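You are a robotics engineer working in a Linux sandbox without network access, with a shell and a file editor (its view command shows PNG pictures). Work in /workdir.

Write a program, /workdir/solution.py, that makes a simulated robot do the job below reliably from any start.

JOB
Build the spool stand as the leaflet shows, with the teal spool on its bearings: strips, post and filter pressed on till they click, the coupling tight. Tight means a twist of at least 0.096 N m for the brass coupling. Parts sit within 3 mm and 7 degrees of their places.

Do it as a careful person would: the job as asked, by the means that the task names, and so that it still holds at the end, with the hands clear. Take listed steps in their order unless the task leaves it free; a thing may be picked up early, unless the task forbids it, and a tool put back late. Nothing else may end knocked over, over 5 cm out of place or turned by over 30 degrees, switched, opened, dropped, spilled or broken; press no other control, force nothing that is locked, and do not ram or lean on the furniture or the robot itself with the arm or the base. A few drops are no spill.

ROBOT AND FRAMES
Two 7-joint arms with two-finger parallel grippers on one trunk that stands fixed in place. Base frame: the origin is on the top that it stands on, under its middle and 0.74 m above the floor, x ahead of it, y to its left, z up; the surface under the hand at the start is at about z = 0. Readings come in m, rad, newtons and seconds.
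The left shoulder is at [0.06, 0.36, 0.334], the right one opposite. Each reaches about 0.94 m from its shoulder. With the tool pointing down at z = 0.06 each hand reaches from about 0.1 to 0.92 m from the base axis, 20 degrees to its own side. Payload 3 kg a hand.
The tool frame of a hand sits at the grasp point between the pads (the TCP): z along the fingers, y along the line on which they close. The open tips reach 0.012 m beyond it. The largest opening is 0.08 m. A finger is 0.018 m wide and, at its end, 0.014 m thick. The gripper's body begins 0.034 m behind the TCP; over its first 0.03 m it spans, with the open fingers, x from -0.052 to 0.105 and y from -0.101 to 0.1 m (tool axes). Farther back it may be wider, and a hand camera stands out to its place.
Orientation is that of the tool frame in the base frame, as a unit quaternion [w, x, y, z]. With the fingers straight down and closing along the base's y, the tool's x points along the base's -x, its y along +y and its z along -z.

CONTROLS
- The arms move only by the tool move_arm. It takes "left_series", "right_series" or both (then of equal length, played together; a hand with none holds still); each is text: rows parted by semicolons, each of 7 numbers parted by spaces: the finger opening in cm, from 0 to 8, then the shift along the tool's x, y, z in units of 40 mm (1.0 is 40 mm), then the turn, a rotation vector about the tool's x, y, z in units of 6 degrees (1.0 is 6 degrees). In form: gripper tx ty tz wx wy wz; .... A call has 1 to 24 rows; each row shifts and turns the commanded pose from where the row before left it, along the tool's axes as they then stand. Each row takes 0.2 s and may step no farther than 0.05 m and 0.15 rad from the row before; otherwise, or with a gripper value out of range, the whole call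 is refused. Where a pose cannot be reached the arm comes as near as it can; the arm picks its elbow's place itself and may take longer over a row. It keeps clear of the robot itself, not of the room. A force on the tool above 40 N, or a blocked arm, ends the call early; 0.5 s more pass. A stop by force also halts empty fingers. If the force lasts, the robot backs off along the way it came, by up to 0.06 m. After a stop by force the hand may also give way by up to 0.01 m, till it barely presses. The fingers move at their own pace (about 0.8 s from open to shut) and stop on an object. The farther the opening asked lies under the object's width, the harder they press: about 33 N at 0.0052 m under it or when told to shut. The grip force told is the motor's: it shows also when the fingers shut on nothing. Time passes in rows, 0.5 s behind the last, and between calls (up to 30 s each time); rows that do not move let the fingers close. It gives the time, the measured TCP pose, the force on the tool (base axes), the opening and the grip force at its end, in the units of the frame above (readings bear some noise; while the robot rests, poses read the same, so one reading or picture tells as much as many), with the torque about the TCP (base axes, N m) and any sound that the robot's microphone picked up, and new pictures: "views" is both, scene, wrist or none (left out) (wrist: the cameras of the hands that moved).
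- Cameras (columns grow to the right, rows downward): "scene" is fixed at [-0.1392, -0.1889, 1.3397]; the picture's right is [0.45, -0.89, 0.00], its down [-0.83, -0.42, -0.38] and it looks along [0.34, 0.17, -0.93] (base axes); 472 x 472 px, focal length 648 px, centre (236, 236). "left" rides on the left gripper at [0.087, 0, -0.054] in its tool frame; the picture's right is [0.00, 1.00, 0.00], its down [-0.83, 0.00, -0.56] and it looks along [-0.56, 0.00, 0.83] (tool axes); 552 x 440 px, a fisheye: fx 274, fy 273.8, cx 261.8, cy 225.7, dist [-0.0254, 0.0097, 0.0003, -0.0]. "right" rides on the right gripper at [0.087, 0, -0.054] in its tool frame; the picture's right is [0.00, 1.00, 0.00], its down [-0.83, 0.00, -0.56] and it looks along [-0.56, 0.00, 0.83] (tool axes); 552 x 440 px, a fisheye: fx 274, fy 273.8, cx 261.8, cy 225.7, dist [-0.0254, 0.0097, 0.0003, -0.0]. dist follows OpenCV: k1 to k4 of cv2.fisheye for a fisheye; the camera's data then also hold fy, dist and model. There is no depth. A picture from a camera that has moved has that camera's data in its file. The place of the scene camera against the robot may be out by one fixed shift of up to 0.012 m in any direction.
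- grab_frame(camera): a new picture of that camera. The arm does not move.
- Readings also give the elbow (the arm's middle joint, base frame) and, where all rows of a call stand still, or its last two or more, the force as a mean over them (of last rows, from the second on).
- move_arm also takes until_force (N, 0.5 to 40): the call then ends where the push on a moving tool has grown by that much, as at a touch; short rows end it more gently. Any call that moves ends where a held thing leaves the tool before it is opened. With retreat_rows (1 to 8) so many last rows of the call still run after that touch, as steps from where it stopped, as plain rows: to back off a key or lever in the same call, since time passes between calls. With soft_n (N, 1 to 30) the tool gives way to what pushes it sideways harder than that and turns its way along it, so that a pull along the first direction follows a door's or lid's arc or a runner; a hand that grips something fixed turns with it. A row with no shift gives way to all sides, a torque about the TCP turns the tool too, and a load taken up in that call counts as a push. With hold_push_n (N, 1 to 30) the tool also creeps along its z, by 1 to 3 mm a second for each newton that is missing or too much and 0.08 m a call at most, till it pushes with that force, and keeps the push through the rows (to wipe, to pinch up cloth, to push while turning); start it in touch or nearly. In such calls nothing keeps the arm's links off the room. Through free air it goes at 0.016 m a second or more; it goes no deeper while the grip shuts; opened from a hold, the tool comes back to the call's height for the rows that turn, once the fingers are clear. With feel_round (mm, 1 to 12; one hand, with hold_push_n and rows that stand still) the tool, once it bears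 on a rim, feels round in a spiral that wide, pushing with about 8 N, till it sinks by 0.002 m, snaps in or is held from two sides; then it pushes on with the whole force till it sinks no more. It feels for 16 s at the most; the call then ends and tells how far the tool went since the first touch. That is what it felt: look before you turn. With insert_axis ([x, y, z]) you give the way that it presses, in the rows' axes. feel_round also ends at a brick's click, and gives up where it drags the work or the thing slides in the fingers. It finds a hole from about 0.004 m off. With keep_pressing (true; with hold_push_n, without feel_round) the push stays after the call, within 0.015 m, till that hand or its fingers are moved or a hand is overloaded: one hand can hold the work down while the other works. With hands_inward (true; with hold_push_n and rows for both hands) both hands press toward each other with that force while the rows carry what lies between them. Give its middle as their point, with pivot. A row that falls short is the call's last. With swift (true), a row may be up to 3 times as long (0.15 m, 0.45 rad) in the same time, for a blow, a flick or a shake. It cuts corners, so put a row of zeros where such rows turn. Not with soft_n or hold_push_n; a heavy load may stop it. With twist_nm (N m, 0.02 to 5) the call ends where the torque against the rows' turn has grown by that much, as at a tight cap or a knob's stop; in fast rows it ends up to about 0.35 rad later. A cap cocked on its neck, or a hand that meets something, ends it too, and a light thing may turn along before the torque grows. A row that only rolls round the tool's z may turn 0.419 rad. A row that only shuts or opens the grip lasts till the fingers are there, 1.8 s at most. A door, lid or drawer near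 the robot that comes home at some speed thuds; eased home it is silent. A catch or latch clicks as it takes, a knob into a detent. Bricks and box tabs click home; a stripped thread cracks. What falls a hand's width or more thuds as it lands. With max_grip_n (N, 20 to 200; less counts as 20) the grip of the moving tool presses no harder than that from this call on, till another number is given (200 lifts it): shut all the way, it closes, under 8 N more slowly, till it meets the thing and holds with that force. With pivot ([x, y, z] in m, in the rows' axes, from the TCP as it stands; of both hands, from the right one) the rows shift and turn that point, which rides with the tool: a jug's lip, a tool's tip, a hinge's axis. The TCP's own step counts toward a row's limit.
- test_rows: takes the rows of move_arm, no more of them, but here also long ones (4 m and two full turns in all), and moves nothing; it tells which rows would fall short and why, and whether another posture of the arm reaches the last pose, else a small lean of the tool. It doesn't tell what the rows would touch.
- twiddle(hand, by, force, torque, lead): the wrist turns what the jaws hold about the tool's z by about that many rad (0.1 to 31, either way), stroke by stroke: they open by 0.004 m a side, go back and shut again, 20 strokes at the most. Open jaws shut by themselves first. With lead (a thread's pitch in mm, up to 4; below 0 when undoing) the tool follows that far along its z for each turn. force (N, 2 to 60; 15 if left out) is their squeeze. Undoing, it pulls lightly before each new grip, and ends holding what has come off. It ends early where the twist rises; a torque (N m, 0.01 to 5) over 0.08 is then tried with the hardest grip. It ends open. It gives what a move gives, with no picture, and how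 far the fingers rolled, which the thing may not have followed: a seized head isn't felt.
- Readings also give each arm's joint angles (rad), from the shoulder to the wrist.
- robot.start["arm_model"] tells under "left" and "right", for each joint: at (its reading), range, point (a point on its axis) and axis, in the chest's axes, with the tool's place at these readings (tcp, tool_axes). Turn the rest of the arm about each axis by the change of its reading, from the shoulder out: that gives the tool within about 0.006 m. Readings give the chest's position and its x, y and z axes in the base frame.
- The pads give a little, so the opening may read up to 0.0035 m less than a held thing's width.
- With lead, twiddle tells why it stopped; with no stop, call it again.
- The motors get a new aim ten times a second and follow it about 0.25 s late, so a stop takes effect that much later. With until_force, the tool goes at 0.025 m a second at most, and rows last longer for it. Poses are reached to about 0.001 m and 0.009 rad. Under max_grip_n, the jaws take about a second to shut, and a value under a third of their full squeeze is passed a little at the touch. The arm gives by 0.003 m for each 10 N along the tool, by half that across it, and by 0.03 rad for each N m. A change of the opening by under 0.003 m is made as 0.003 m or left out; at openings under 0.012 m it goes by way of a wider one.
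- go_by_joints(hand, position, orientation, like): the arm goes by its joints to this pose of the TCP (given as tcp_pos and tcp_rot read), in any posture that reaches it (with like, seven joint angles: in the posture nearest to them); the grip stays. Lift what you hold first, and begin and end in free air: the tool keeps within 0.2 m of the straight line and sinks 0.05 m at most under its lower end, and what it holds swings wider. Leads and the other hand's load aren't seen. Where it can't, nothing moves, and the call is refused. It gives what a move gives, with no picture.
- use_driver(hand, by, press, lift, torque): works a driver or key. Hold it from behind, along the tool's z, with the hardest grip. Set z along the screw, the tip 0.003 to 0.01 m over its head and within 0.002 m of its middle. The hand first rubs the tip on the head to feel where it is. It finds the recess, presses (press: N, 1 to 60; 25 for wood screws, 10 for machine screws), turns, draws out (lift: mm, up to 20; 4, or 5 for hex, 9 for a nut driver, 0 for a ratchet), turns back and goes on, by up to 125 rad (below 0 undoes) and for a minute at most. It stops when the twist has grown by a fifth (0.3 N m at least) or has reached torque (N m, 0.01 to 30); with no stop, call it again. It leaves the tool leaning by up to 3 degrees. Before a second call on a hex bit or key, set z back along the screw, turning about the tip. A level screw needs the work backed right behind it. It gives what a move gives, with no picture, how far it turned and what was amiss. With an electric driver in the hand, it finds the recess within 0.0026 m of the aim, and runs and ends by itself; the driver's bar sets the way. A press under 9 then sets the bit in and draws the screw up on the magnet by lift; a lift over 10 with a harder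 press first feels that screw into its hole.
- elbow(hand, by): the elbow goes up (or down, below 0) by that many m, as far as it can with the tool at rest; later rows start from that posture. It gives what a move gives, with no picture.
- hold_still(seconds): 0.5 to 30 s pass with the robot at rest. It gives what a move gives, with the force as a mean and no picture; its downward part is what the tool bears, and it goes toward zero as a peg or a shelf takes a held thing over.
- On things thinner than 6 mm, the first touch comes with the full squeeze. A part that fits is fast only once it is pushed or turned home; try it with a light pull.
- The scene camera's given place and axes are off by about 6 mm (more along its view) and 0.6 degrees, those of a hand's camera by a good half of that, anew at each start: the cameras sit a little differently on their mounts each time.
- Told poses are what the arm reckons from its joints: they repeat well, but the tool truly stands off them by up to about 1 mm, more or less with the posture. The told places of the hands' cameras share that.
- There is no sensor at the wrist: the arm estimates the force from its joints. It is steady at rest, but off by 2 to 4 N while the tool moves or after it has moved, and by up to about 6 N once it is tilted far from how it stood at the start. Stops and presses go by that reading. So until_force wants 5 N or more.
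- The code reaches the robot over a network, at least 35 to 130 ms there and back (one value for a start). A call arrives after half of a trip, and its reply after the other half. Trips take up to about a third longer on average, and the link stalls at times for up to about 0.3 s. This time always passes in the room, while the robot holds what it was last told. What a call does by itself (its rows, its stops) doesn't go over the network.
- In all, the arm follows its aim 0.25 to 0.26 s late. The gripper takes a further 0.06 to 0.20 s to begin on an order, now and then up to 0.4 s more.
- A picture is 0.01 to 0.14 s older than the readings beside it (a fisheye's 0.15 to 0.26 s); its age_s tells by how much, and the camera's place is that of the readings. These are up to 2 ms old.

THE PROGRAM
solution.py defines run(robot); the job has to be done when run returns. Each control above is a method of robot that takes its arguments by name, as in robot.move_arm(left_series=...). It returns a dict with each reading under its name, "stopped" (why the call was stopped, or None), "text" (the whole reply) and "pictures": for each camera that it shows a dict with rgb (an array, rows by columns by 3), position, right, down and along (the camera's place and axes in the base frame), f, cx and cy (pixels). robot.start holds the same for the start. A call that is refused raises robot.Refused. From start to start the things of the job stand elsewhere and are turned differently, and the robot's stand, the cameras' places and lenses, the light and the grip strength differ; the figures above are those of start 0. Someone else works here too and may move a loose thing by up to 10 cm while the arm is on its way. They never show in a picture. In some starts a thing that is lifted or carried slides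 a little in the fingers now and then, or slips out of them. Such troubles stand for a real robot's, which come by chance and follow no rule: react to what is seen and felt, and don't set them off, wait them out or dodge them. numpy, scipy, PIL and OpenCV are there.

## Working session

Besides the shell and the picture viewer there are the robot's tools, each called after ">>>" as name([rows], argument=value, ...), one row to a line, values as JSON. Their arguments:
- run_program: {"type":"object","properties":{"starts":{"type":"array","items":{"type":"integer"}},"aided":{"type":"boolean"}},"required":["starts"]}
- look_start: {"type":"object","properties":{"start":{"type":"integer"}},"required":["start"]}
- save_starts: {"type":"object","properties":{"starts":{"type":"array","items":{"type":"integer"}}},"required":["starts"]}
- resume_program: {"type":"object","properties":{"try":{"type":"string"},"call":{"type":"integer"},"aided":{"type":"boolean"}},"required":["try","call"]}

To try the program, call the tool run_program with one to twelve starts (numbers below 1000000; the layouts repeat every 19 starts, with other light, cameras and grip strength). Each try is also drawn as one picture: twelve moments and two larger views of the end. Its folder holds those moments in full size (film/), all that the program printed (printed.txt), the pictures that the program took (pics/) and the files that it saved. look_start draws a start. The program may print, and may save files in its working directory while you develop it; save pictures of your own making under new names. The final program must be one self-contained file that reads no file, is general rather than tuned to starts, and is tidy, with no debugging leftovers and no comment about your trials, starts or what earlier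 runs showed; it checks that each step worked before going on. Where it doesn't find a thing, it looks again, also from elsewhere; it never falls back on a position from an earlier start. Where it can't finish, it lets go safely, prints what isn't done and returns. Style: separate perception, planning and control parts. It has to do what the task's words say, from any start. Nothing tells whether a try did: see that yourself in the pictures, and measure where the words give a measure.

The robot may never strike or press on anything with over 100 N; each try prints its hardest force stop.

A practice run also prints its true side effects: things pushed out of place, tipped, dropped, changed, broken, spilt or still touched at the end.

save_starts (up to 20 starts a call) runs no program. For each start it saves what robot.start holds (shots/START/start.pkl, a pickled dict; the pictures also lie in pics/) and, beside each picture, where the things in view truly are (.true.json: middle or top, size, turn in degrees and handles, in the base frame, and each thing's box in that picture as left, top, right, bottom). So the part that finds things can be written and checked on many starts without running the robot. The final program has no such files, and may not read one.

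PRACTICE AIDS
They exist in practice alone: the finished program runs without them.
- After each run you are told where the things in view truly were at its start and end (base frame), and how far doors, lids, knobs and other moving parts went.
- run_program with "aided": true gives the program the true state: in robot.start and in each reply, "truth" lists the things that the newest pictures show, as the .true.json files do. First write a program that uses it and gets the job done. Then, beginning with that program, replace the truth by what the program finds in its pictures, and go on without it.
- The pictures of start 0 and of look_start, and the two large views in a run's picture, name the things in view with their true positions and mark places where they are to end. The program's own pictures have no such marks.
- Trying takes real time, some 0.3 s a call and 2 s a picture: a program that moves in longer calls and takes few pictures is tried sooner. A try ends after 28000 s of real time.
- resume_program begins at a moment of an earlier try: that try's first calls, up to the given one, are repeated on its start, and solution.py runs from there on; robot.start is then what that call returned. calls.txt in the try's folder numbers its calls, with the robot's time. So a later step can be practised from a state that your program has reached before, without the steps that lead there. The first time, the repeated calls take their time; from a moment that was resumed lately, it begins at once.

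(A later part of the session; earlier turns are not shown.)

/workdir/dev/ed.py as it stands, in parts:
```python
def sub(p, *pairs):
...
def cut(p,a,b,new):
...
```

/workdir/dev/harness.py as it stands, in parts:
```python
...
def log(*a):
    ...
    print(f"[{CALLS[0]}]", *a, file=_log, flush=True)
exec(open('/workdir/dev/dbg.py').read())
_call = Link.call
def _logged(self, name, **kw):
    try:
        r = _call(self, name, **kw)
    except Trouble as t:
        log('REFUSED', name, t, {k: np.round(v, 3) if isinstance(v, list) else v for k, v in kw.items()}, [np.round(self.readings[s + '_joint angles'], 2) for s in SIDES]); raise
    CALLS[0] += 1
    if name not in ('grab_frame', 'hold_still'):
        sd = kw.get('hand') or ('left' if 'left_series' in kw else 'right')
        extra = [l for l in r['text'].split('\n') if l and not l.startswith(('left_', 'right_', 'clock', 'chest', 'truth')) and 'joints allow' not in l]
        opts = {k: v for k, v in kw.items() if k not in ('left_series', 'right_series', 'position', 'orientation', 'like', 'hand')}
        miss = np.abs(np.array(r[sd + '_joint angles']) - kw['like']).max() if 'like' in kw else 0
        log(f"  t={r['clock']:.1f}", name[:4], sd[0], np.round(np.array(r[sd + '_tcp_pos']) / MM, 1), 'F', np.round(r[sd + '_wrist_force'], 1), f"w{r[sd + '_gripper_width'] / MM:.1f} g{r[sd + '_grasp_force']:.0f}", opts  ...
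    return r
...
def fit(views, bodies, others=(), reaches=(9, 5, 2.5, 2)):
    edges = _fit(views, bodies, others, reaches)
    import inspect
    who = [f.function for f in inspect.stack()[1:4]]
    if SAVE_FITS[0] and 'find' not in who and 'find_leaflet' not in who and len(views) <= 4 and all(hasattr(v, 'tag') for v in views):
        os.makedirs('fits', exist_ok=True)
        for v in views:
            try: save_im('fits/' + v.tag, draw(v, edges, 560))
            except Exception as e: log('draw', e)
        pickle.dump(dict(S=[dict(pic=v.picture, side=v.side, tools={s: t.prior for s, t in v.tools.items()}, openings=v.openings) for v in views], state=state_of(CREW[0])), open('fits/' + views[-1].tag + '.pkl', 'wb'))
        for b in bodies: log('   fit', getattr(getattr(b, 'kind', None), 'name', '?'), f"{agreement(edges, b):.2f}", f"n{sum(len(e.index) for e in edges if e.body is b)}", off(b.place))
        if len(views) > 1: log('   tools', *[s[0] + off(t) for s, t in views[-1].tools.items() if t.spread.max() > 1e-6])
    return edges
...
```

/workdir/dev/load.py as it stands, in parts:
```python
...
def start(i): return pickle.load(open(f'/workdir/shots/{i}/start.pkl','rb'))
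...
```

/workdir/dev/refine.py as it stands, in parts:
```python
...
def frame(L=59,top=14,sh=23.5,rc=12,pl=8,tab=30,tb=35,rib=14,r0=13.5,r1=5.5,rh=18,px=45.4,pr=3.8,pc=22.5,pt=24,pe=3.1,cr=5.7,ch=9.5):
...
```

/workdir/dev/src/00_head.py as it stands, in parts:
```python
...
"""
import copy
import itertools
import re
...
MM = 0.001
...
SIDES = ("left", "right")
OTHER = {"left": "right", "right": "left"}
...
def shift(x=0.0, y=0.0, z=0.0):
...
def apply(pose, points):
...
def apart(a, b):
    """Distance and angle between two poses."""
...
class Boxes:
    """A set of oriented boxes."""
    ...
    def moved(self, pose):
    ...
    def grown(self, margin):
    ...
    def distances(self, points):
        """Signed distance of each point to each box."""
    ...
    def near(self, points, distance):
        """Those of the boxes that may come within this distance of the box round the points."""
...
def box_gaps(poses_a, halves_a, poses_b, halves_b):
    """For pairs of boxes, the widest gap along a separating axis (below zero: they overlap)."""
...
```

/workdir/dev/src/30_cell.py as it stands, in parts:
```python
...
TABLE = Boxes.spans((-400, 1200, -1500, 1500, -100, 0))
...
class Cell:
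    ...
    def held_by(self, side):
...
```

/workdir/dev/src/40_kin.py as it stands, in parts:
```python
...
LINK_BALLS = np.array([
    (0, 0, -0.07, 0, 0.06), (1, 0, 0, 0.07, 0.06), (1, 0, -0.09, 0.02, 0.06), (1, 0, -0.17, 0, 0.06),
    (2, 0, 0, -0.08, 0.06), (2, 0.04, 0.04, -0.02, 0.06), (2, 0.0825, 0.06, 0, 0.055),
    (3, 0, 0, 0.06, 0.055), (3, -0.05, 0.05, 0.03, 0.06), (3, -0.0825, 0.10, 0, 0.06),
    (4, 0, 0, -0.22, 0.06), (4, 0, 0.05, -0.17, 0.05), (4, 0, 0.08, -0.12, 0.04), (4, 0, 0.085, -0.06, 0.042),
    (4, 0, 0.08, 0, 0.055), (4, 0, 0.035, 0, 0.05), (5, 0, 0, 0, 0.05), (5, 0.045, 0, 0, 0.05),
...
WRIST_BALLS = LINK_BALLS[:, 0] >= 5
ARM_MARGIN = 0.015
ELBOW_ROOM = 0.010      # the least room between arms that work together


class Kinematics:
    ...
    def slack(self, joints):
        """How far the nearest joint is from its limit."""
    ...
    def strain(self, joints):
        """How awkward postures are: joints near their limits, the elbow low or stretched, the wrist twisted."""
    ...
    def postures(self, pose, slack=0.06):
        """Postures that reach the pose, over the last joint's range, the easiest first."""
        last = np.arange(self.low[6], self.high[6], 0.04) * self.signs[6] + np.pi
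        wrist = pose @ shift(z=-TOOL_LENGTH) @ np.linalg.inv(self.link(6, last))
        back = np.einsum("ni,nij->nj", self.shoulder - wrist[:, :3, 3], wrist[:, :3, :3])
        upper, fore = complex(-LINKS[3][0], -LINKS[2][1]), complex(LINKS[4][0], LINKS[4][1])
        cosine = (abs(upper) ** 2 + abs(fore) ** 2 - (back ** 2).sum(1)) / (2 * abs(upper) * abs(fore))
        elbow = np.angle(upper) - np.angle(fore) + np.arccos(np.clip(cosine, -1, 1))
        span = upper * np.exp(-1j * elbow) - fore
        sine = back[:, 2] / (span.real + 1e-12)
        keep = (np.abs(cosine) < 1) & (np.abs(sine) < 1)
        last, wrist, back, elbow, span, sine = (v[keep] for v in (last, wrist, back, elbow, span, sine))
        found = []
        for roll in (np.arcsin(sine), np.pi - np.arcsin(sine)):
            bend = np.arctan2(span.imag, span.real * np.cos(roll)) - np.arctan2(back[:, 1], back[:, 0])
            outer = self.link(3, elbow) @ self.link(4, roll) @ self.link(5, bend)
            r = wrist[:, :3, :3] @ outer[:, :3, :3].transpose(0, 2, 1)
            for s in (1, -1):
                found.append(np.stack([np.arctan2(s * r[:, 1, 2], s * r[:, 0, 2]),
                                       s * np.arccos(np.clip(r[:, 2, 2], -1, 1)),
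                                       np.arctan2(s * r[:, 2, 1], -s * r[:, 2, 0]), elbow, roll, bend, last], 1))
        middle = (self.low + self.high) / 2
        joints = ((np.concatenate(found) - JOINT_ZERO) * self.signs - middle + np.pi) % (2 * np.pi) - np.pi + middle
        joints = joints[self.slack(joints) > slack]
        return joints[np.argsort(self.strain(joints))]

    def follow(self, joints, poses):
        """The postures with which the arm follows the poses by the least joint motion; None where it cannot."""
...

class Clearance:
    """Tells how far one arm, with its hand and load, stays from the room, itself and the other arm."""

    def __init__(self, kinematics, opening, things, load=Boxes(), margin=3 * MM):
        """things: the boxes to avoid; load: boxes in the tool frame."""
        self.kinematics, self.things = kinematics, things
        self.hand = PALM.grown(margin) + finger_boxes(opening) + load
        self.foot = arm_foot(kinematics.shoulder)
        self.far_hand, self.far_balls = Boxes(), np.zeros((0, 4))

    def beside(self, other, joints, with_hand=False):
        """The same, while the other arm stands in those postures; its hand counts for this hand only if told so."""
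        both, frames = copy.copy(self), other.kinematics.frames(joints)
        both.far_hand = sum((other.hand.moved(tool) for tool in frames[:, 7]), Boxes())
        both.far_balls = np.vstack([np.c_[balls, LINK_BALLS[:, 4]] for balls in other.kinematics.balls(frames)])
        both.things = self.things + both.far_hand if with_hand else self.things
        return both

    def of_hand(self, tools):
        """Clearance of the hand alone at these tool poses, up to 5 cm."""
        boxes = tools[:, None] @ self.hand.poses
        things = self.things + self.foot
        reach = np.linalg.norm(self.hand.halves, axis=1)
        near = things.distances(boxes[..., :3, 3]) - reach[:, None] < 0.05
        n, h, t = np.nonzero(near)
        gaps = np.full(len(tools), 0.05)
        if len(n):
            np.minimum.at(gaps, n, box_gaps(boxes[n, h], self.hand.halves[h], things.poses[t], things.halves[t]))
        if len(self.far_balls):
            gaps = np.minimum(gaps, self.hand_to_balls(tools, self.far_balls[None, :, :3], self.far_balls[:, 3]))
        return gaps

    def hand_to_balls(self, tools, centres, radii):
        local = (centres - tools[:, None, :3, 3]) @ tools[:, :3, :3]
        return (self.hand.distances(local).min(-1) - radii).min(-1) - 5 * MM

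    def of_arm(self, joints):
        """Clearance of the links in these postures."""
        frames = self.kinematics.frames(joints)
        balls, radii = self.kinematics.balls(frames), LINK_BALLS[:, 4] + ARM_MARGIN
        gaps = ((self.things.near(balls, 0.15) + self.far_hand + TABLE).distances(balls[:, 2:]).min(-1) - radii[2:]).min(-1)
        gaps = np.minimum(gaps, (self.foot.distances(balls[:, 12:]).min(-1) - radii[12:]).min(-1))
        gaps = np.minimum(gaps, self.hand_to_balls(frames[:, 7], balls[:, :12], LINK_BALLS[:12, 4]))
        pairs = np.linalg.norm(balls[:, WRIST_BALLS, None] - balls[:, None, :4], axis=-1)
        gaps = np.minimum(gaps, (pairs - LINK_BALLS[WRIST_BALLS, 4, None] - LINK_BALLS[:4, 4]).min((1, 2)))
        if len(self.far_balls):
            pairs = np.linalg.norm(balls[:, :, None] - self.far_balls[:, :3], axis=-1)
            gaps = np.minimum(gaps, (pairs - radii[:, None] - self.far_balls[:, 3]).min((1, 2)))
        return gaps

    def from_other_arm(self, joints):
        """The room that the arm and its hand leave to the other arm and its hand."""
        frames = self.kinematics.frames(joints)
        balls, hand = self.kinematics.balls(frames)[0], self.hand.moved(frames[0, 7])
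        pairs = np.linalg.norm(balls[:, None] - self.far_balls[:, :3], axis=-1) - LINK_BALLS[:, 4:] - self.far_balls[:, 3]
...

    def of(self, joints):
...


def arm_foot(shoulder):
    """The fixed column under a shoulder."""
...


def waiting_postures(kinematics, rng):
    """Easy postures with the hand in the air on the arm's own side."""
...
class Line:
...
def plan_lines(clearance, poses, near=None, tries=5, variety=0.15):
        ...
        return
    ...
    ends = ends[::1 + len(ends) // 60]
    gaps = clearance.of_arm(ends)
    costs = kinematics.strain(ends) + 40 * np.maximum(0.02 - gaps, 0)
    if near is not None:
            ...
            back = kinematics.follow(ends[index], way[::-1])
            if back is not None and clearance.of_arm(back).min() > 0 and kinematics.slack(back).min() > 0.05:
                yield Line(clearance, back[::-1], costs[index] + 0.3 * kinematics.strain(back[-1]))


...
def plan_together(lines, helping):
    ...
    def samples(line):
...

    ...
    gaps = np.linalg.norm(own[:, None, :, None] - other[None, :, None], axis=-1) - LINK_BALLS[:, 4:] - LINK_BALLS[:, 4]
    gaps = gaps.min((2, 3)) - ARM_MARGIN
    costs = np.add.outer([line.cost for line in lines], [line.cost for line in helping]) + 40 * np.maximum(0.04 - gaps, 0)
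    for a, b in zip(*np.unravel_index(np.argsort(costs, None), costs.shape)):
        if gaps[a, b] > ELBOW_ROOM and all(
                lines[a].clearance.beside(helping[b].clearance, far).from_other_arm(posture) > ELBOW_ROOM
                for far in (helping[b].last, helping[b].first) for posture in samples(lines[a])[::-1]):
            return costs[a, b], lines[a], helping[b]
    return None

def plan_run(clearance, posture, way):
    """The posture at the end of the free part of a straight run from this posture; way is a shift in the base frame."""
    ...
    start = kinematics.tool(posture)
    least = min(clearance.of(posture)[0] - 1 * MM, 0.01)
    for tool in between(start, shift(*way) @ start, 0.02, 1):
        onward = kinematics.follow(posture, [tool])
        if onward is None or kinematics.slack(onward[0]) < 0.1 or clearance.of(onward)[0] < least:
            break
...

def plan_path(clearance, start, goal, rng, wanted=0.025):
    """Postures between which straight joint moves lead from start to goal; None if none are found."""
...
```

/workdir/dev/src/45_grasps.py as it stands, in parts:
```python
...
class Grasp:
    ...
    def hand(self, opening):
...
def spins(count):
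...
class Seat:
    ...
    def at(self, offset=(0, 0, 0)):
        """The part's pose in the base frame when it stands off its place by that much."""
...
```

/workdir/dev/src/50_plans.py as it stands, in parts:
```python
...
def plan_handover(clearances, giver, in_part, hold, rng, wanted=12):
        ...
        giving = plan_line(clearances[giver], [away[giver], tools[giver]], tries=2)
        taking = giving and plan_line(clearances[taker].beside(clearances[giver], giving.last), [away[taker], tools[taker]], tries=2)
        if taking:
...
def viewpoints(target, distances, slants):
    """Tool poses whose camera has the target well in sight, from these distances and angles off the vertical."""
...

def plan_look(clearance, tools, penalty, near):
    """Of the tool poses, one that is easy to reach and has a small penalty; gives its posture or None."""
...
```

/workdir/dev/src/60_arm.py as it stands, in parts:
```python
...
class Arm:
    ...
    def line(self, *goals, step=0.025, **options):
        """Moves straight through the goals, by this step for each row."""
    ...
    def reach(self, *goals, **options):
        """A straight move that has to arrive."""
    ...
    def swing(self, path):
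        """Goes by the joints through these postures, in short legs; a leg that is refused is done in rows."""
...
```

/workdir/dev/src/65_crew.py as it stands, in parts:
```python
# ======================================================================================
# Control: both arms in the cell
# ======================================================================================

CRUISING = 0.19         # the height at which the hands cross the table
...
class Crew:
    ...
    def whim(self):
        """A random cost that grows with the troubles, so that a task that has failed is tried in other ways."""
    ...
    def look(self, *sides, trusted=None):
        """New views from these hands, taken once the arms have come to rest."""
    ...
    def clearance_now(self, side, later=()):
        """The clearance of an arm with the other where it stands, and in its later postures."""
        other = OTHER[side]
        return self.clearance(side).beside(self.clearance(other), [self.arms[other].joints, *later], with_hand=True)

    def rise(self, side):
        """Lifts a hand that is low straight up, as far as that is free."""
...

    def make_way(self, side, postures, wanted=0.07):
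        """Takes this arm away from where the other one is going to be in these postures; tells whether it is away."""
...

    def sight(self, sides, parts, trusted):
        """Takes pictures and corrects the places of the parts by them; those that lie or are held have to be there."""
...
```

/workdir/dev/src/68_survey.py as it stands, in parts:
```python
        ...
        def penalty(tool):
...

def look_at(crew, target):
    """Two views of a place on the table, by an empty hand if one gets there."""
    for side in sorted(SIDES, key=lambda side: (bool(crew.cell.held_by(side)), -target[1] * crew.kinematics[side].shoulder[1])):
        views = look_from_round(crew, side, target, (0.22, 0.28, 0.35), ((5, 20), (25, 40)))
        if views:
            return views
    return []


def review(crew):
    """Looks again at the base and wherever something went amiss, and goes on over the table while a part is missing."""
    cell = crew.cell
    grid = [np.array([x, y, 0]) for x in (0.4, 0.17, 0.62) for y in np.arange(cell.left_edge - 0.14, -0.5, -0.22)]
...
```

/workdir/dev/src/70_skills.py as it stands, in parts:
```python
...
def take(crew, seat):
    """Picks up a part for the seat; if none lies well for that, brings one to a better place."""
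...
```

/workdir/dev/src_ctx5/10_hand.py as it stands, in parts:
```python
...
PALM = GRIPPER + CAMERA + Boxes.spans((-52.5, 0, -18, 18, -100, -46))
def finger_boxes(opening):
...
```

```bash
cd /workdir; cat > dev/last.sh <<'E'
#!/bin/bash
# last.sh start [from call] [to call] [width] : log of the newest run of that start
d=$(ls -d /workdir/runs/*_start$1 | tail -1); echo $d
awk -v n=${2:-0} -v m=${3:-99999} '/^\[[0-9]+\]/{c=substr($1,2)+0} c>=n && c<=m' $d/log.txt | grep -v '^ *[~^]*$' | sed "s#stopped in row \([0-9]*\) ([a-z]* hand): the force on the tool changed by as much as was asked; the commanded pose now lies on the row.s line, as far along as the tool got#STOP\1#g; s/  */ /g; s/\[ /[/g; s/ \]/]/g" | cut -c1-${4:-200}
E
cat > dev/brief.sh <<'E'
#!/bin/bash
# brief.sh start.. : the main events of the newest run of each start
for s in "$@"; do d=$(ls -d /workdir/runs/*_start$s | tail -1); echo "== $d"
grep -E 'TROUBLE|LOSE|REFUSED|END|Error|thud|crack|>> (lay|slide|put_back)|NOTE' $d/log.txt | sed 's/  */ /g' | cut -c1-230; done
E
chmod +x dev/*.sh; dev/last.sh 12 48
```

```text
/workdir/runs/056_start12
[49] enter post [392.78 346.58 9.82] r[89.43 11.77 11.8]
[49] enter bearing [310.15 -152.29 14.45] r[-0. -0. 109.31]
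[49] enter bearing [268.42 -152.47 14.52] r[-0. 0. 136.24]
[49] enter bearing [226.16 -152.83 14.46] r[0. -0. 35.5]
[49] enter bearing [352.40 -151.80 14.50] r[-0. 0. -2.3]
[49] enter filter [197.55 130.04 10.78] r[87.58 24.43 24.43]
[49] enter coupling [370.01 388.49 8.95] r[69.87 -68.36 -68.36]
[49] >> place_base
[49] CHECKPOINT 0049
[49] >> do_step ('frame', 1)
[49] CHECKPOINT 0049
[49] >> pick_up frame left tilt-30 c0.0
[50] t=79.9 move l [538.6 316.2 436.7] F [0.5 0. 1.6] w35.9 g0 {'max_grip_n': 200} 
[51] t=82.2 go_b l [325.3 292.1 190.1] F [-0.8 -0.3 0.2] w35.9 g0 
[52] t=83.7 move l [325.4 292.5 89.8] F [-1.6 -0.9 0.7] w35.9 g0 
[53] t=84.5 move l [325.3 292.6 90.1] F [-1.8 -0.4 0.] w35.9 g0 
[55] fit frame 0.87 n158 [-0.89 -0.46 -0.86]mm [0.01 -0.01 0.09]deg
[55] err frame[-2.2 -0.8 -0.5]
[56] t=86.7 move l [324.4 291.9 49.1] F [-1.1 -1.4 1.3] w35.9 g0 
[58] fit frame 0.89 n161 [-0.12 0.38 0.42]mm [-0.01 -0.01 0.21]deg
[58] err frame[-2.3 -0.4 -0.1]
[59] t=89.7 move l [324.9 292.1 24.3] F [-0.3 -0.4 0.5] w35.9 g0 {'until_force': 10} 
[60] t=90.9 move l [324.9 292. 24.3] F [-0.2 -0.4 0.4] w27.1 g40 {'max_grip_n': 200} 
[61] t=92.3 move l [324.3 291.9 40.5] F [-0.5 -0.3 0.] w27.1 g40 
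[62] t=93.3 move l [323.6 292.2 88.9] F [0.4 -0.8 -0.5] w27.1 g40 
[64] fit frame 0.95 n150 [-0.25 0.21 -0.46]mm [0.52 0.26 0.4]deg
[64] err frame[-1.9 -0.9 0.5]
[64] >> hand_over frame tilt0 [0. 13. 4.]
[65] t=97.1 move r [323.5 0.7 54.6] F [1.6 -0.6 1.] w15.2 g0 {'max_grip_n': 200} 
[66] t=98.3 move l [323.6 292.4 190.2] F [0.8 -2. -0.6] w27.1 g40 
[67] t=99.7 move r [322.9 0.4 190.] F [0. -1.2 -1.2] w15.2 g0 
[68] t=101.7 go_b r [495.3 -495.2 284.] F [-0.1 -0.9 0.7] w15.2 g0 
[69] t=103.3 go_b l [378.7 187.6 238.4] F [-0.5 -1.8 -0.4] w27.1 g40 
[70] t=104.9 go_b l [393.4 66.6 279.] F [0.9 -0.1 -0.9] w27.1 g40 
[71] t=106.5 go_b r [521.8 -334. 350.1] F [-0.3 -0.2 2.1] w15.2 g0 
[72] t=108.0 go_b r [465.4 -160.5 415.1] F [0.8 -1. 0.5] w15.2 g0 
[73] t=110.5 go_b r [399.8 -74.2 317.7] F [1.2 -1.1 1.1] w15.2 g0 
[74] t=113.0 go_b r [314.1 36.5 282.4] F [0. -0.6 0.] w15.2 g0 
[75] t=113.8 move r [312.9 36.5 282.2] F [0.2 -1.6 0.3] w15.2 g0 
[78] fit frame 0.91 n323 [0. -0.09 0.]mm [0.16 -0.37 0.11]deg
[78] tools l[1.28 1.02 -0.18]mm [-0.11 -0.06 -0.01]deg
[78] err frame[0. 0.1 -0.]
[79] t=116.2 move r [337.2 48.4 276.1] F [0.6 -3. 0.] w15.2 g0 
[82] fit frame 0.90 n299 [0.03 -0.01 0.]mm [-0.08 0.01 -0.16]deg
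[82] tools l[1.42 0.91 -0.27]mm [-0.05 -0.04 0.02]deg
[82] err frame[0.3 0.2 -0.1]
[83] t=119.5 move r [363.2 61.4 268.] F [1.5 -3.1 1.2] w15.2 g0 {'until_force': 10} 
[84] t=120.9 move r [363. 61.4 268.] F [1.5 -2.4 0.9] w7.3 g40 {'max_grip_n': 200} 
[85] t=122.1 move l [393.5 67.2 278.7] F [0.9 0.1 -0.1] w40.0 g0 {'max_grip_n': 200} 
[86] t=123.5 move l [407.9 66.5 290.5] F [0. 0.7 -2.4] w40.0 g0 
[87] t=124.4 move l [435.8 66.8 314.8] F [0. -0.5 -1.6] w40.0 g0 
[90] fit frame 0.96 n248 [-0.09 -0.09 -0.7]mm [-0.35 -0.32 -0.03]deg
[90] tools l[1.25 1.26 -0.45]mm [-0.01 -0.06 -0.06]deg
[90] err frame[0.3 0.2 0.1]
[90] CHECKPOINT 0090
[90] >> bring ('frame', 1) right tilt0 c0.1
[91] t=128.2 go_b l [539.1 315.6 436.6] F [-0.9 -0.6 1.] w40.0 g0 
[92] t=130.6 go_b r [335.1 -25. 207.2] F [-0.5 -1.6 1.8] w7.3 g40 
[93] t=132.9 go_b r [281.8 -25.7 190.3] F [0.7 -2. 0.2] w7.3 g40 
[94] t=134.1 move r [281.5 -25.8 119.3] F [0.5 1. 1.1] w7.3 g40 
[96] fit base 1.00 n172 [-0.32 1.46 -0.8]mm [-0.01 -0. 0.12]deg
[96] fit frame 0.80 n88 [-0.3 0.04 0.12]mm [0.35 -0.57 0.02]deg
[96] err base[-0.7 0.4 -0.5] frame[0.2 0. 0.1]
[97] t=137.9 go_b l [400.5 66.2 190.4] F [-0.2 -1.8 1.3] w40.0 g0 miss0.21 
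[98] t=139.1 move l [401.3 66.1 115.7] F [0. 0.7 0.8] w40.0 g0 
[99] t=140.6 move r [281.6 -25.9 74.5] F [1.9 -1.3 0.1] w7.3 g40 
[102] fit base 0.99 n418 [0.33 0.07 0.08]mm [0. 0.05 -0.02]deg
[102] fit frame 0.93 n186 [0.26 0.07 0.2]mm [0.18 0.7 -0.11]deg
[102] tools l[0.55 0.11 -0.18]mm [-0.02 -0.09 -0.04]deg
[102] err base[-0.4 0.5 -0.4] frame[0.1 -0. -0.8]
[103] t=142.8 move r [282.2 -26.5 72.6] F [1.7 0.4 0.4] w7.3 g40 
[104] t=143.6 move r [282.1 -26.3 70.7] F [1.4 0.3 -0.1] w7.3 g40 
[105] t=144.4 move r [282.2 -26.3 69.1] F [0.6 -1.3 -0.6] w7.3 g40 
[106] t=145.2 move r [281.9 -26.4 67.] F [1.6 0.6 1.1] w7.3 g40 
[107] t=145.9 move r [281.5 -26.2 64.7] F [1. 0.1 -0.3] w7.3 g40 
[108] t=148.4 move r [281.8 -26.1 50.5] F [1.4 0.2 0.8] w7.3 g40 {'until_force': 6} STOP9 STOP9
[109] t=149.5 move r [281.7 -26.2 50.4] F [1.1 0.1 0.2] w15.2 g0 {'max_grip_n': 200} 
[110] t=150.9 move r [281.7 -26.1 68.5] F [0.8 -0.4 -0.2] w15.2 g0 
[111] t=151.9 move r [281.6 -26.4 105.4] F [2.3 -0.2 0.2] w15.2 g0 
[114] fit base 0.99 n402 [-0.44 0.18 -0.01]mm [0.01 0.04 -0.01]deg
[114] fit frame 0.81 n266 [0.13 0.14 0.05]mm [0.03 0.07 0.02]deg
[114] tools l[0.18 -0.01 -0.57]mm [-0.01 -0.02 -0.03]deg
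[114] err base[0.2 0.6 -0.4] frame[0.5 0.1 -0.6]
[114] fit frame 0.84 n267 [-0. 0.01 0.37]mm [0.01 0.34 0.01]deg
[114] tools
[114] >> do_step ('frame', -1)
[114] CHECKPOINT 0114
[114] >> pick_up frame right tilt-30 c1.3
[115] t=154.9 move r [281.7 -26.2 105.2] F [2.5 -0.2 0.3] w36.3 g0 {'max_grip_n': 200} 
[116] t=157.8 move r [282.2 -25.7 179.1] F [0.8 -0.9 -1.5] w36.3 g0 right hand out of reach, approached as far as the arm can: row 3 (row 3: the arm would meet the other arm; short by 0.012 m and 0.0 
[117] t=159.0 move l [401.3 66.4 190.4] F [-1.1 -1.4 0.2] w40.0 g0 
[118] t=162.5 go_b r [292.6 -19.6 287.4] F [2.8 -1.2 -1.3] w36.3 g0 
[119] t=164.2 go_b r [499.3 -46. 659.1] F [3.2 -2.3 -1.5] w36.3 g0 
[120] t=166.6 go_b r [543.5 -377.2 968.9] F [0.7 -0.1 -0.6] w36.3 g0 
[121] t=169.0 go_b r [423.1 -833.9 989.] F [-4.8 1.5 3.1] w36.3 g0 
[122] t=170.8 go_b r [222.1 -1145.2 715.8] F [-8.1 4.8 2.6] w36.3 g0 
[123] t=173.2 go_b r [469. -806.1 1006.4] F [-6.1 4.9 3.4] w36.3 g0 
[124] t=174.9 go_b r [338.4 -446.6 1200.2] F [-6.8 2.2 2.] w36.3 g0 
[125] t=177.5 go_b r [-19.8 -399. 1248.7] F [-4.9 3.9 1.8] w36.3 g0 
[126] t=179.6 go_b r [-237.1 -722.7 1125.] F [-7.2 2.8 1.] w36.3 g0 miss0.45 
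[127] t=181.0 go_b r [-50. -1119.8 837.1] F [-7.3 3.5 3.7] w36.3 g0 miss0.57 
[128] t=183.4 go_b r [-122. -1067.2 920.5] F [-7.6 5.4 4.2] w36.3 g0 
[129] t=185.4 go_b r [-180.3 -939.4 1029.9] F [-6.8 4.5 2.9] w36.3 g0 
[130] t=187.5 go_b r [-155.3 -757. 1134.2] F [-3. 3.5 1.1] w36.3 g0 
[131] t=189.5 go_b r [-30.5 -594.4 1181.9] F [-1.3 0.8 -0.3] w36.3 g0 
[132] t=191.2 go_b r [10.1 -327.8 1212.] F [2.6 -1.2 0.5] w36.3 g0 
[133] t=193.5 go_b r [212.9 -145.5 1151.3] F [1.9 -1.2 -1.] w36.3 g0 
[134] t=195.2 go_b r [472.5 -136.3 1012.2] F [0.2 -0.6 1.] w36.3 g0 
[135] t=197.5 go_b r [657.4 -278.9 828.7] F [-0.3 -1. 1.3] w36.3 g0 
[136] t=199.3 go_b r [617.9 -174.5 549.9] F [-1.3 0.1 2.2] w36.3 g0 
[137] t=201.0 go_b r [484.1 -168.3 347.7] F [-2.9 2. 2.5] w36.3 g0 
[138] t=203.0 go_b r [364.4 -242.8 243.4] F [-5.9 2.2 3.] w36.3 g0 
[139] t=205.1 go_b r [312.5 -82.9 164.5] F [-1.6 0.5 3.8] w36.3 g0 
[140] t=207.2 go_b r [194.2 45.5 104.5] F [-2.6 0. 2.1] w36.3 g0 
[140] REFUSED go_by_joints go_by_joints was refused: it found no way there; nothing moved {'hand': 'right', 'position': array([0.074, 0.133, 0.09]), 'orientation': array([0.195, 0.637, 0.726, -0.17]),
[141] t=208.8 move r [151.3 78.3 95.7] F [-1.4 0.8 2.1] w36.3 g0 right hand out of reach, approached as far as the arm can: row 5 (row 5: the arm would meet the other arm; short by 0.013 m and 0.105 r
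[141] TROUBLE the right arm ended 94 mm short: None @ reach:1693<swing:1733<travel:1844<come_down:1972<pick_up:1985
[141] >> back_off
[141] CHECKPOINT 0141
[141] >> review
[141] >> look_at 
[142] t=226.4 go_b r [195.5 52. 78.2] F [0.6 0. 0.6] w36.3 g0 
[143] t=228.0 go_b r [211.4 26. 123.3] F [2.3 -1. -0.5] w36.3 g0 
[143] REFUSED go_by_joints go_by_joints was refused: it found no way there; nothing moved {'hand': 'right', 'position': array([0.209, -0.011, 0.218]), 'orientation': array([-0.369, 0.918, 0.142, -0.02
[144] t=231.8 move r [208.4 -11.5 218.4] F [3.5 -0.5 -1.] w36.3 g0 
[145] t=235.7 go_b r [538. -210. 291.8] F [2.5 -1.2 -0.1] w36.3 g0 
[146] t=238.1 go_b r [580.7 -564.6 445.3] F [0.9 -0.9 0.7] w36.3 g0 
[147] t=240.2 go_b r [575.1 -462. 405.1] F [-1.4 -0.5 0.7] w36.3 g0 
[148] t=241.6 go_b r [532.8 -373.4 434.3] F [-4.7 1.1 1.2] w36.3 g0 
[149] t=243.5 go_b r [521.3 -376.6 300.3] F [-3.8 2.1 1.9] w36.3 g0 
[150] t=246.1 go_b r [512.6 -431.4 304.8] F [-1.6 0.8 1.] w36.3 g0 
[151] t=248.1 go_b r [512.4 -490.6 395.4] F [0.3 -0.1 0.9] w36.3 g0 
[152] t=249.8 go_b l [416.4 22.8 406.9] F [-0.3 -1.8 1.1] w40.0 g0 
[153] t=251.4 go_b l [340.3 2.6 581.8] F [-0.9 -0.7 -0.6] w40.0 g0 
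[154] t=253.2 go_b l [109.9 99.5 217.6] F [0.5 -0.3 -1.] w40.0 g0 
[157] t=256.8 go_b l [241.9 -28.1 424.1] F [0.6 0.5 1.5] w40.0 g0 
[158] t=258.2 go_b l [439.9 52.8 672.2] F [-3.8 0. 0.9] w40.0 g0 
[159] t=261.0 go_b l [276.6 -59.7 238.1] F [1.3 -0.5 -1.] w40.0 g0 miss0.15 
[160] t=262.7 go_b l [136.3 77. 206.4] F [1.8 -0.4 0.4] w40.0 g0 
[162] fit base 0.99 n118 [-0.85 0.27 0.1]mm [-0.01 -0.01 -0.27]deg
[162] tools
[162] fit spool 0.00 n0 [0. 0. 0.]mm [0. 0. 0.]deg
[162] fit frame 0.00 n0 [0.13 0.14 0.05]mm [0.03 0.07 0.02]deg
[162] fit frame 0.76 n261 [0.64 0.14 -0.04]mm [-0.01 0.02 -0.11]deg
[162] tools
[162] Traceback (most recent call last):
 File "solution.py", line 2591, in run
 try: _run(robot)
 File "solution.py", line 2451, in run
 persist(crew, do_next_step)
 File "solution.py", line 2434, in persist
 recovery(crew)
 File "solution.py", line 2425, in recover
 review(crew)
 File "solution.py", line 2560, in g
 try: return f(*a, **k)
 File "solution.py", line 1951, in review
 revise(cell, look_at(crew, place))
 File "solution.py", line 876, in revise
 edges = fit(near, [part.doubt(*LYING) if part.carrier is None else part], cell.parts, (5, 3, 2))
 File "solution.py", line 2535, in fit
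 pickle.dump(dict(S=[dict(pic=v.picture, side=v.side, tools={s: t.prior for s, t in v.tools.items()}, openings=v.openings) for v in views], state=state_of(CREW[0])), open('fits/' + views[-1].tag + '.p
IndexError: list index out of range
[162] CHECKPOINT 0162
[162] END 1 136s
```

```bash
cd /workdir; dev/last.sh 2 80 | grep -v "fit \|tools "
```

```text
/workdir/runs/056_start2
[80] t=114.5 move l [350. -63.3 292.1] F [-1.5 -0.9 -0.8] w15.5 g0 {'until_force': 10} head pan, tilt: [0.007, 1.133]
[81] t=115.7 move l [349.9 -63.2 292.1] F [-1.3 -1.9 -1.1] w7.3 g32 {'max_grip_n': 200} head pan, tilt: [0.007, 1.133]
[82] t=116.9 move r [380.3 -75.1 299.7] F [-0.3 0.4 1.5] w40.3 g0 {'max_grip_n': 200} head pan, tilt: [0.007, 1.133]
[83] t=118.3 move r [394.2 -79.8 310.6] F [0.1 0.7 2.3] w40.3 g0 head pan, tilt: [0.007, 1.133]
[84] t=119.3 move r [422.4 -89.5 331.3] F [0.3 1.6 1.9] w40.3 g0 head pan, tilt: [0.007, 1.133]
[87] err frame[0.1 -0.1 0.]
[87] CHECKPOINT 0087
[87] >> bring ('frame', 1) left tilt0 c0.1
[88] t=122.8 go_b r [539.1 -424.8 275.7] F [0.2 1.8 1.] w40.3 g0 head pan, tilt: [0.007, 1.133]
[89] t=125.6 go_b l [367.6 -20.6 235.9] F [-2. -3.1 1.3] w7.3 g32 head pan, tilt: [0.007, 1.133]
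[90] t=128.4 go_b l [346.8 -11.7 189.7] F [1. 0.5 0.] w7.3 g32 miss0.17 head pan, tilt: [0.007, 1.133]
[91] t=129.6 move l [347.8 -11.5 118.9] F [-2.1 1.2 1.5] w7.3 g31 head pan, tilt: [0.007, 1.133]
[93] err base[-0.1 0.9 -0.3] frame[-1.3 -0.1 -0.2]
[93] TROUBLE the right arm finds no free way @ travel:1843<go_and_look:1856<watch:2181<fit_loosely:2242<do_step:2407
[93] >> back_off
[93] CHECKPOINT 0093
[93] >> review
[93] >> look_at 
[94] t=137.7 move l [346.9 -11.6 188.9] F [0.5 -0.4 -1.3] w7.3 g31 head pan, tilt: [0.007, 1.133]
[95] t=139.4 go_b l [532.7 199.8 318.6] F [0.5 -0.7 -0.7] w7.3 g32 head pan, tilt: [0.007, 1.133]
[96] t=141.6 go_b r [401.8 -142.7 216.] F [0.4 0.4 2.3] w40.3 g0 head pan, tilt: [0.007, 1.133]
[97] t=143.9 go_b r [146.5 -47. 173.7] F [0.7 -0.4 1.7] w40.3 g0 head pan, tilt: [0.007, 1.133]
[98] t=144.9 move r [147.2 -47.2 141.2] F [-0.4 -0.1 3.2] w40.3 g0 head pan, tilt: [0.007, 1.133]
[101] t=147.0 move r [146.7 -47.2 173.5] F [-0.4 0.7 0.9] w40.3 g0 head pan, tilt: [0.007, 1.133]
[102] t=148.6 go_b r [367.4 -98.4 447.1] F [1. 0.9 1.6] w40.3 g0 head pan, tilt: [0.007, 1.133]
[103] t=150.2 go_b r [338.3 -82.1 381.6] F [0.2 0.4 2.6] w40.3 g0 head pan, tilt: [0.007, 1.133]
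[104] t=151.9 go_b r [275.2 -47.2 289.7] F [1.1 -0.5 1.5] w40.3 g0 head pan, tilt: [0.007, 1.133]
[105] t=153.6 go_b r [162.4 -33.6 189.4] F [1.4 0.3 2.6] w40.3 g0 head pan, tilt: [0.007, 1.133]
[106] t=154.6 move r [162.4 -33.8 134.9] F [-0.5 0.4 3.7] w40.3 g0 head pan, tilt: [0.007, 1.133]
[108] tools
[108] tools
[108] Traceback (most recent call last):
 File "solution.py", line 2591, in run
 try: _run(robot)
 File "solution.py", line 2451, in run
 persist(crew, do_next_step)
 File "solution.py", line 2434, in persist
 recovery(crew)
 File "solution.py", line 2425, in recover
 review(crew)
 File "solution.py", line 2560, in g
 try: return f(*a, **k)
 File "solution.py", line 1951, in review
 revise(cell, look_at(crew, place))
 File "solution.py", line 876, in revise
 edges = fit(near, [part.doubt(*LYING) if part.carrier is None else part], cell.parts, (5, 3, 2))
 File "solution.py", line 2535, in fit
 pickle.dump(dict(S=[dict(pic=v.picture, side=v.side, tools={s: t.prior for s, t in v.tools.items()}, openings=v.openings) for v in views], state=state_of(CREW[0])), open('fits/' + views[-1].tag + '.p
IndexError: list index out of range
[108] CHECKPOINT 0108
[108] END 0 96s
```

```bash
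cd /workdir; cat > /tmp/e.py <<'E'
import sys; sys.path.insert(0,'/workdir/dev')
from ed import *
sub('40_kin.py','''ARM_MARGIN = 0.015
ELBOW_ROOM = 0.010      # the least room between arms that work together
''','''ARM_MARGIN = 0.015      # the least room between an arm and a thing
ELBOW_ROOM = 0.025      # and between the two arms
LEVERS = np.array([0.6, 0.6, 0.5, 0.5, 0.25, 0.25, 0.12])       # about how far the hand goes for a radian of each joint
''')
cut('40_kin.py','class Clearance:','def arm_foot','''class Clearance:
    """Tells how far one arm, with its hand and load, stays from the room, itself and the other arm."""

    def __init__(self, kinematics, opening, things, load=Boxes(), margin=3 * MM):
        """things: the boxes to avoid; load: boxes in the tool frame."""
        self.kinematics, self.things = kinematics, things
        self.hand = PALM.grown(margin) + finger_boxes(opening) + load
        self.foot = arm_foot(kinematics.shoulder)
        self.far_hand, self.far_balls, self.hands_meet = Boxes(), np.zeros((0, 4)), False

    def beside(self, other, joints, hands_meet=False):
        """The same, while the other arm stands in those postures."""
        both, frames = copy.copy(self), other.kinematics.frames(joints)
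        both.far_hand = sum((other.hand.moved(tool) for tool in frames[:, 7]), Boxes())
        both.far_balls = np.vstack([np.c_[balls, LINK_BALLS[:, 4]] for balls in other.kinematics.balls(frames)])
        both.hands_meet = hands_meet
        return both

    def hand_to_boxes(self, tools, things, far=0.08):
        boxes = tools[:, None] @ self.hand.poses
        n, h, t = np.nonzero(things.distances(boxes[..., :3, 3]) - np.linalg.norm(self.hand.halves, axis=1)[:, None] < far)
        gaps = np.full(len(tools), far)
        if len(n):
            np.minimum.at(gaps, n, box_gaps(boxes[n, h], self.hand.halves[h], things.poses[t], things.halves[t]))
        return gaps

    def hand_to_balls(self, tools, centres, radii):
        local = (centres - tools[:, None, :3, 3]) @ tools[:, :3, :3]
        return (self.hand.distances(local).min(-1) - radii).min(-1)

    def of_hand(self, tools):
        """Clearance of the hand at these tool poses, up to 4 cm."""
        return self.hand_to_boxes(tools, self.things + self.foot, 0.04)

    def of_arm(self, joints):
        """Clearance of the links in these postures."""
        frames = self.kinematics.frames(joints)
        balls, radii = self.kinematics.balls(frames), LINK_BALLS[:, 4] + ARM_MARGIN
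        pairs = np.linalg.norm(balls[:, WRIST_BALLS, None] - balls[:, None, :4], axis=-1)
        return np.min([((self.things.near(balls, 0.15) + TABLE).distances(balls[:, 2:]).min(-1) - radii[2:]).min(-1),
                       (self.foot.distances(balls[:, 12:]).min(-1) - radii[12:]).min(-1),
                       self.hand_to_balls(frames[:, 7], balls[:, :12], LINK_BALLS[:12, 4]) - 5 * MM,
                       (pairs - LINK_BALLS[WRIST_BALLS, 4, None] - LINK_BALLS[:4, 4]).min((1, 2))], 0)

    def from_other_arm(self, joints):
        """In these postures, the room that is left to the other arm and its hand beyond the least."""
        frames = self.kinematics.frames(joints)
        if not len(self.far_balls):
            return np.full(len(frames), np.inf)
        balls, tools, (centres, radii) = self.kinematics.balls(frames), frames[:, 7], (self.far_balls[:, :3], self.far_balls[:, 3])
        gaps = [(np.linalg.norm(balls[:, :, None] - centres, axis=-1) - LINK_BALLS[:, 4:] - radii).min((1, 2)) - ELBOW_ROOM,
                (self.far_hand.distances(balls).min(-1) - LINK_BALLS[:, 4]).min(-1) - ARM_MARGIN,
                self.hand_to_balls(tools, centres[None], radii) - ARM_MARGIN]
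        return np.min(gaps if self.hands_meet else gaps + [self.hand_to_boxes(tools, self.far_hand) - 0.01], 0)

    def of(self, joints):
        """For each posture, the clearance from the room and that from the other arm."""
        alone = np.minimum(self.of_arm(joints), self.of_hand(self.kinematics.frames(joints)[:, 7]))
        return np.c_[alone, self.from_other_arm(joints)]


''')
sub('40_kin.py','''    gaps = clearance.of_arm(ends)
''','''    gaps = links_gaps(ends)
''','and clearance.of_arm(back).min() > 0 and','and links_gaps(back).min() > 0 and',
'''the easiest first."""
    kinematics = clearance.kinematics
    ends =''','''the easiest first."""
    def links_gaps(postures):
        return np.minimum(clearance.of_arm(postures), clearance.from_other_arm(postures))

    kinematics = clearance.kinematics
    ends =''',
'''    gaps = gaps.min((2, 3)) - ARM_MARGIN
''','''    gaps = gaps.min((2, 3)) - ELBOW_ROOM
''','np.maximum(0.04 - gaps, 0)','np.maximum(0.03 - gaps, 0)',
'''        if gaps[a, b] > ELBOW_ROOM and all(
                lines[a].clearance.beside(helping[b].clearance, far).from_other_arm(posture) > ELBOW_ROOM
                for far in (helping[b].last, helping[b].first) for posture in samples(lines[a])[::-1]):
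''','''        far = [helping[b].first, helping[b].last]
        if gaps[a, b] > 0 and lines[a].clearance.beside(helping[b].clearance, far).from_other_arm(samples(lines[a])).min() > 0:
''','least = min(clearance.of(posture)[0] - 1 * MM, 0.01)','least = np.minimum(clearance.of(posture) - 1 * MM, 0.01)',
'or clearance.of(onward)[0] < least:','or (clearance.of(onward) < least).any():')
cut('40_kin.py','def plan_path(',None,'''def plan_path(clearance, start, goal, rng, rounds=4, wanted=0.025):
    """Postures between which straight joint moves lead from start to goal; None if none are found."""
    kinematics = clearance.kinematics
    ends = np.array([start, goal])
    end_gaps = np.minimum(clearance.of(ends), wanted) - 2 * MM

    def free(a, b):
        steps = np.linspace(a, b, 2 + int(np.abs(b - a) @ LEVERS / 0.025))
        away = np.abs(steps[:, None] - ends) @ LEVERS
        needed = np.minimum((end_gaps + 0.06 * away[..., None]).min(1), wanted)
        return all((clearance.of(steps[k::4]) >= needed[k::4]).all() for k in (2, 0, 1, 3) if len(steps) > k)

    def length(*path):
        return sum(np.linalg.norm((b - a) * LEVERS, axis=-1) for a, b in zip(path, path[1:]))

    if free(start, goal):
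        return [goal]
    after_start, before_goal = [], []
    for spread in (0.2, 0.35, 0.55, 0.8)[:rounds]:
        vias = start + rng.random((300, 1)) * (goal - start) + (rng.normal(size=(300, 7)) - (0, 0.6, 0, 0.3, 0, 0, 0)) * spread
        tools = kinematics.frames(vias)[:, 7]
        vias = vias[(kinematics.slack(vias) > 0.12) & (tools[:, 2, 2] < 0) & (tools[:, 0, 3] > 0.1) & (np.abs(tools[:, 2, 3] - 0.36) < 0.24)]
        vias = vias[clearance.of(vias).min(1) >= wanted] if len(vias) else vias
        for via in vias[np.argsort(length(start, vias, goal))][:40]:
            onto, onward = free(start, via), free(via, goal)
            if onto and onward:
                return [via, goal]
            after_start += [via] * onto
            before_goal += [via] * onward
        pairs = sorted(itertools.product(after_start, before_goal), key=lambda pair: length(start, *pair, goal))
        for a, b in pairs[:60]:
            if free(a, b):
                return [a, b, goal]
    return None


''')
sub('50_plans.py','clearances[taker].beside(clearances[giver], giving.last), [away[taker], tools[taker]], tries=2)','clearances[taker].beside(clearances[giver], giving.last, True), [away[taker], tools[taker]], tries=2)')
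cut('50_plans.py','def plan_look(','\n# =====','''def plan_looks(clearance, tools, penalty, near):
    """Postures for those of the tool poses that can be reached, the easiest and least penalised first."""
    tools = np.array(list(tools))
    options = []
    for tool in tools[clearance.of_hand(tools) > 10 * MM]:
        postures = clearance.kinematics.postures(tool, 0.15)[:40:4]
        if len(postures):
            costs = penalty(tool) + clearance.kinematics.strain(postures) + 0.3 * np.linalg.norm(postures - near, axis=1)
            options.append((costs.min(), postures[np.argsort(costs)]))
    for _, postures in sorted(options, key=lambda option: option[0]):
        yield from postures[(clearance.of(postures) > (0.01, 0.025)).all(1)][:1]

''')
sub('65_crew.py','[self.arms[other].joints, *later], with_hand=True)','[self.arms[other].joints, *later])')
cut('65_crew.py','    def make_way(','    def sight(','''    def make_way(self, side, postures, wanted=0.05):
        """Takes this arm away from where the other one is going to be in these postures; tells whether it is away."""
        arm = self.arms[side]
        later = self.clearance(side).beside(self.clearance(OTHER[side]), postures)
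        if later.from_other_arm(arm.joints)[0] > wanted:
            return True
        self.rise(side)
        now, options = self.clearance_now(side), self.waiting_postures[side]
        options = options[np.argsort(arm.kinematics.strain(options) + np.linalg.norm(options - arm.joints, axis=1))]
        clear = (posture for posture in options if later.from_other_arm(posture)[0] > wanted and now.of(posture).min() > 0.03)
        for posture in itertools.islice(clear, 5):
            path = plan_path(now, arm.joints, posture, self.rng, rounds=2)
            if path:
                arm.swing(path)
                return True
        return False

    def travel(self, side, posture, then=(), make_way=True, run_in=None):
        """Brings an arm to a posture, with room to go on through the postures that follow.

        The last stretch is straight: it comes from that shift away, or else from above.
        """
        arm, other = self.arms[side], OTHER[side]
        goal = arm.kinematics.tool(posture)
        run_in = (0, 0, max(CRUISING - goal[2, 3], 0)) if run_in is None else run_in
        if make_way:
            before = plan_run(self.clearance(side), posture, run_in)
            ends = [before, posture, *then[::-2]]
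            if not self.make_way(other, ends + list(np.linspace(arm.joints, before, 8)[:-1])):
                self.make_way(side, [self.arms[other].joints], 0.065)
                self.make_way(other, ends, 0.025)
        self.rise(side)
        clearance = self.clearance_now(side)
        path = plan_path(clearance, arm.joints, plan_run(clearance, posture, run_in), self.rng)
        if not path:
            raise NoWay(f"the {side} arm finds no free way")
        arm.swing(path)
        if apart(arm.aim, goal)[0] > 1 * MM:
            arm.reach(goal, step=0.03)

    def go_and_look(self, side, target, distances, slants, penalty, beside=None):
        """Takes a camera to where it has the target in sight; tells whether there is such a place.

        beside: postures that the other arm, which then stays where it is, is going to take.
        """
        clearance = self.clearance(side) if beside is None else self.clearance_now(side, beside)
        for posture in itertools.islice(plan_looks(clearance, viewpoints(target, distances, slants), penalty, self.arms[side].joints), 0, 15, 3):
            with contextlib.suppress(NoWay):
                self.travel(side, posture, make_way=beside is None)
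                return True
        return False

''')
sub('00_head.py','import copy\n','import contextlib\nimport copy\n','''

# ======================================================================================
# Geometry''','''

class NoWay(Trouble):
    """An arm has not set out, since it finds no free way."""


# ======================================================================================
# Geometry''')
cut('68_survey.py','def look_at(','def review','''def look_at(crew, target):
    """Two views of a place on the table, a hand's width apart, by an empty hand if one gets there."""
    for side in sorted(SIDES, key=lambda side: (bool(crew.cell.held_by(side)), -target[1] * crew.kinematics[side].shoulder[1])):
        if crew.go_and_look(side, target, (0.22, 0.27, 0.33), (5, 20, 35), lambda tool: 4 * tool[2, 3] + crew.whim()):
            arm, views = crew.arms[side], crew.look(side)
            runs = [plan_run(crew.clearance_now(side), arm.joints, apply(spin, (0.07, 0, 0.02))) for spin in spins(6)]
            arm.line(max(map(arm.kinematics.tool, runs), key=lambda tool: round(apart(tool, arm.aim)[0], 2) - apart(tool, shift(*target))[0] / 9))
            return views + crew.look(side)
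    return []


''')
s=open('/workdir/dev/harness.py').read()
s=s.replace("and len(views) <= 4 and","and 0 < len(views) <= 4 and 'revise' not in who and").replace("'chest', 'truth')","'chest', 'truth', 'head', 'stopped')")
open('/workdir/dev/harness.py','w').write(s)
E
python3 /tmp/e.py; python3 dev/build.py dev/harness.py; python3 -c "import solution"; export OMP_NUM_THREADS=1 OPENBLAS_NUM_THREADS=1;  (python3 dev/t_plan.py 13 2 > /tmp/a.txt 2>&1 & python3 dev/t_plan.py 17 5 > /tmp/b.txt 2>&1; wait); cat /tmp/a.txt /tmp/b.txt
```

```text
13 drag l0.1 159mm 30deg [] 8s | fr0.3 fr-(sh0.7) be0.9 be1.2 be1.2 be1.5 st0.7 st-(sh1.5) po-(sh0.3) co-(sh1.6) fi-(sh1.1) sp0.2 20s
 2 3s | fr0.6 fr2.0 be0.8 be0.7 be1.1 be0.9 st0.7 st0.8 po-(sh1.1) co1.0 fi0.5 sp0.4 12s
17 3s | fr1.2 fr2.0 be2.3 be0.9 be1.6 be1.9 st0.6 st-(sh0.6) po-(sh2.4) co-(sh3.5) fi1.4 sp0.2 12s
 5 3s | fr0.1 fr1.1 be0.9 be0.8 be0.9 be1.2 st0.8 st-(sh1.4) po0.3 co-(sh0.7) fi0.6 sp0.2 12s
```

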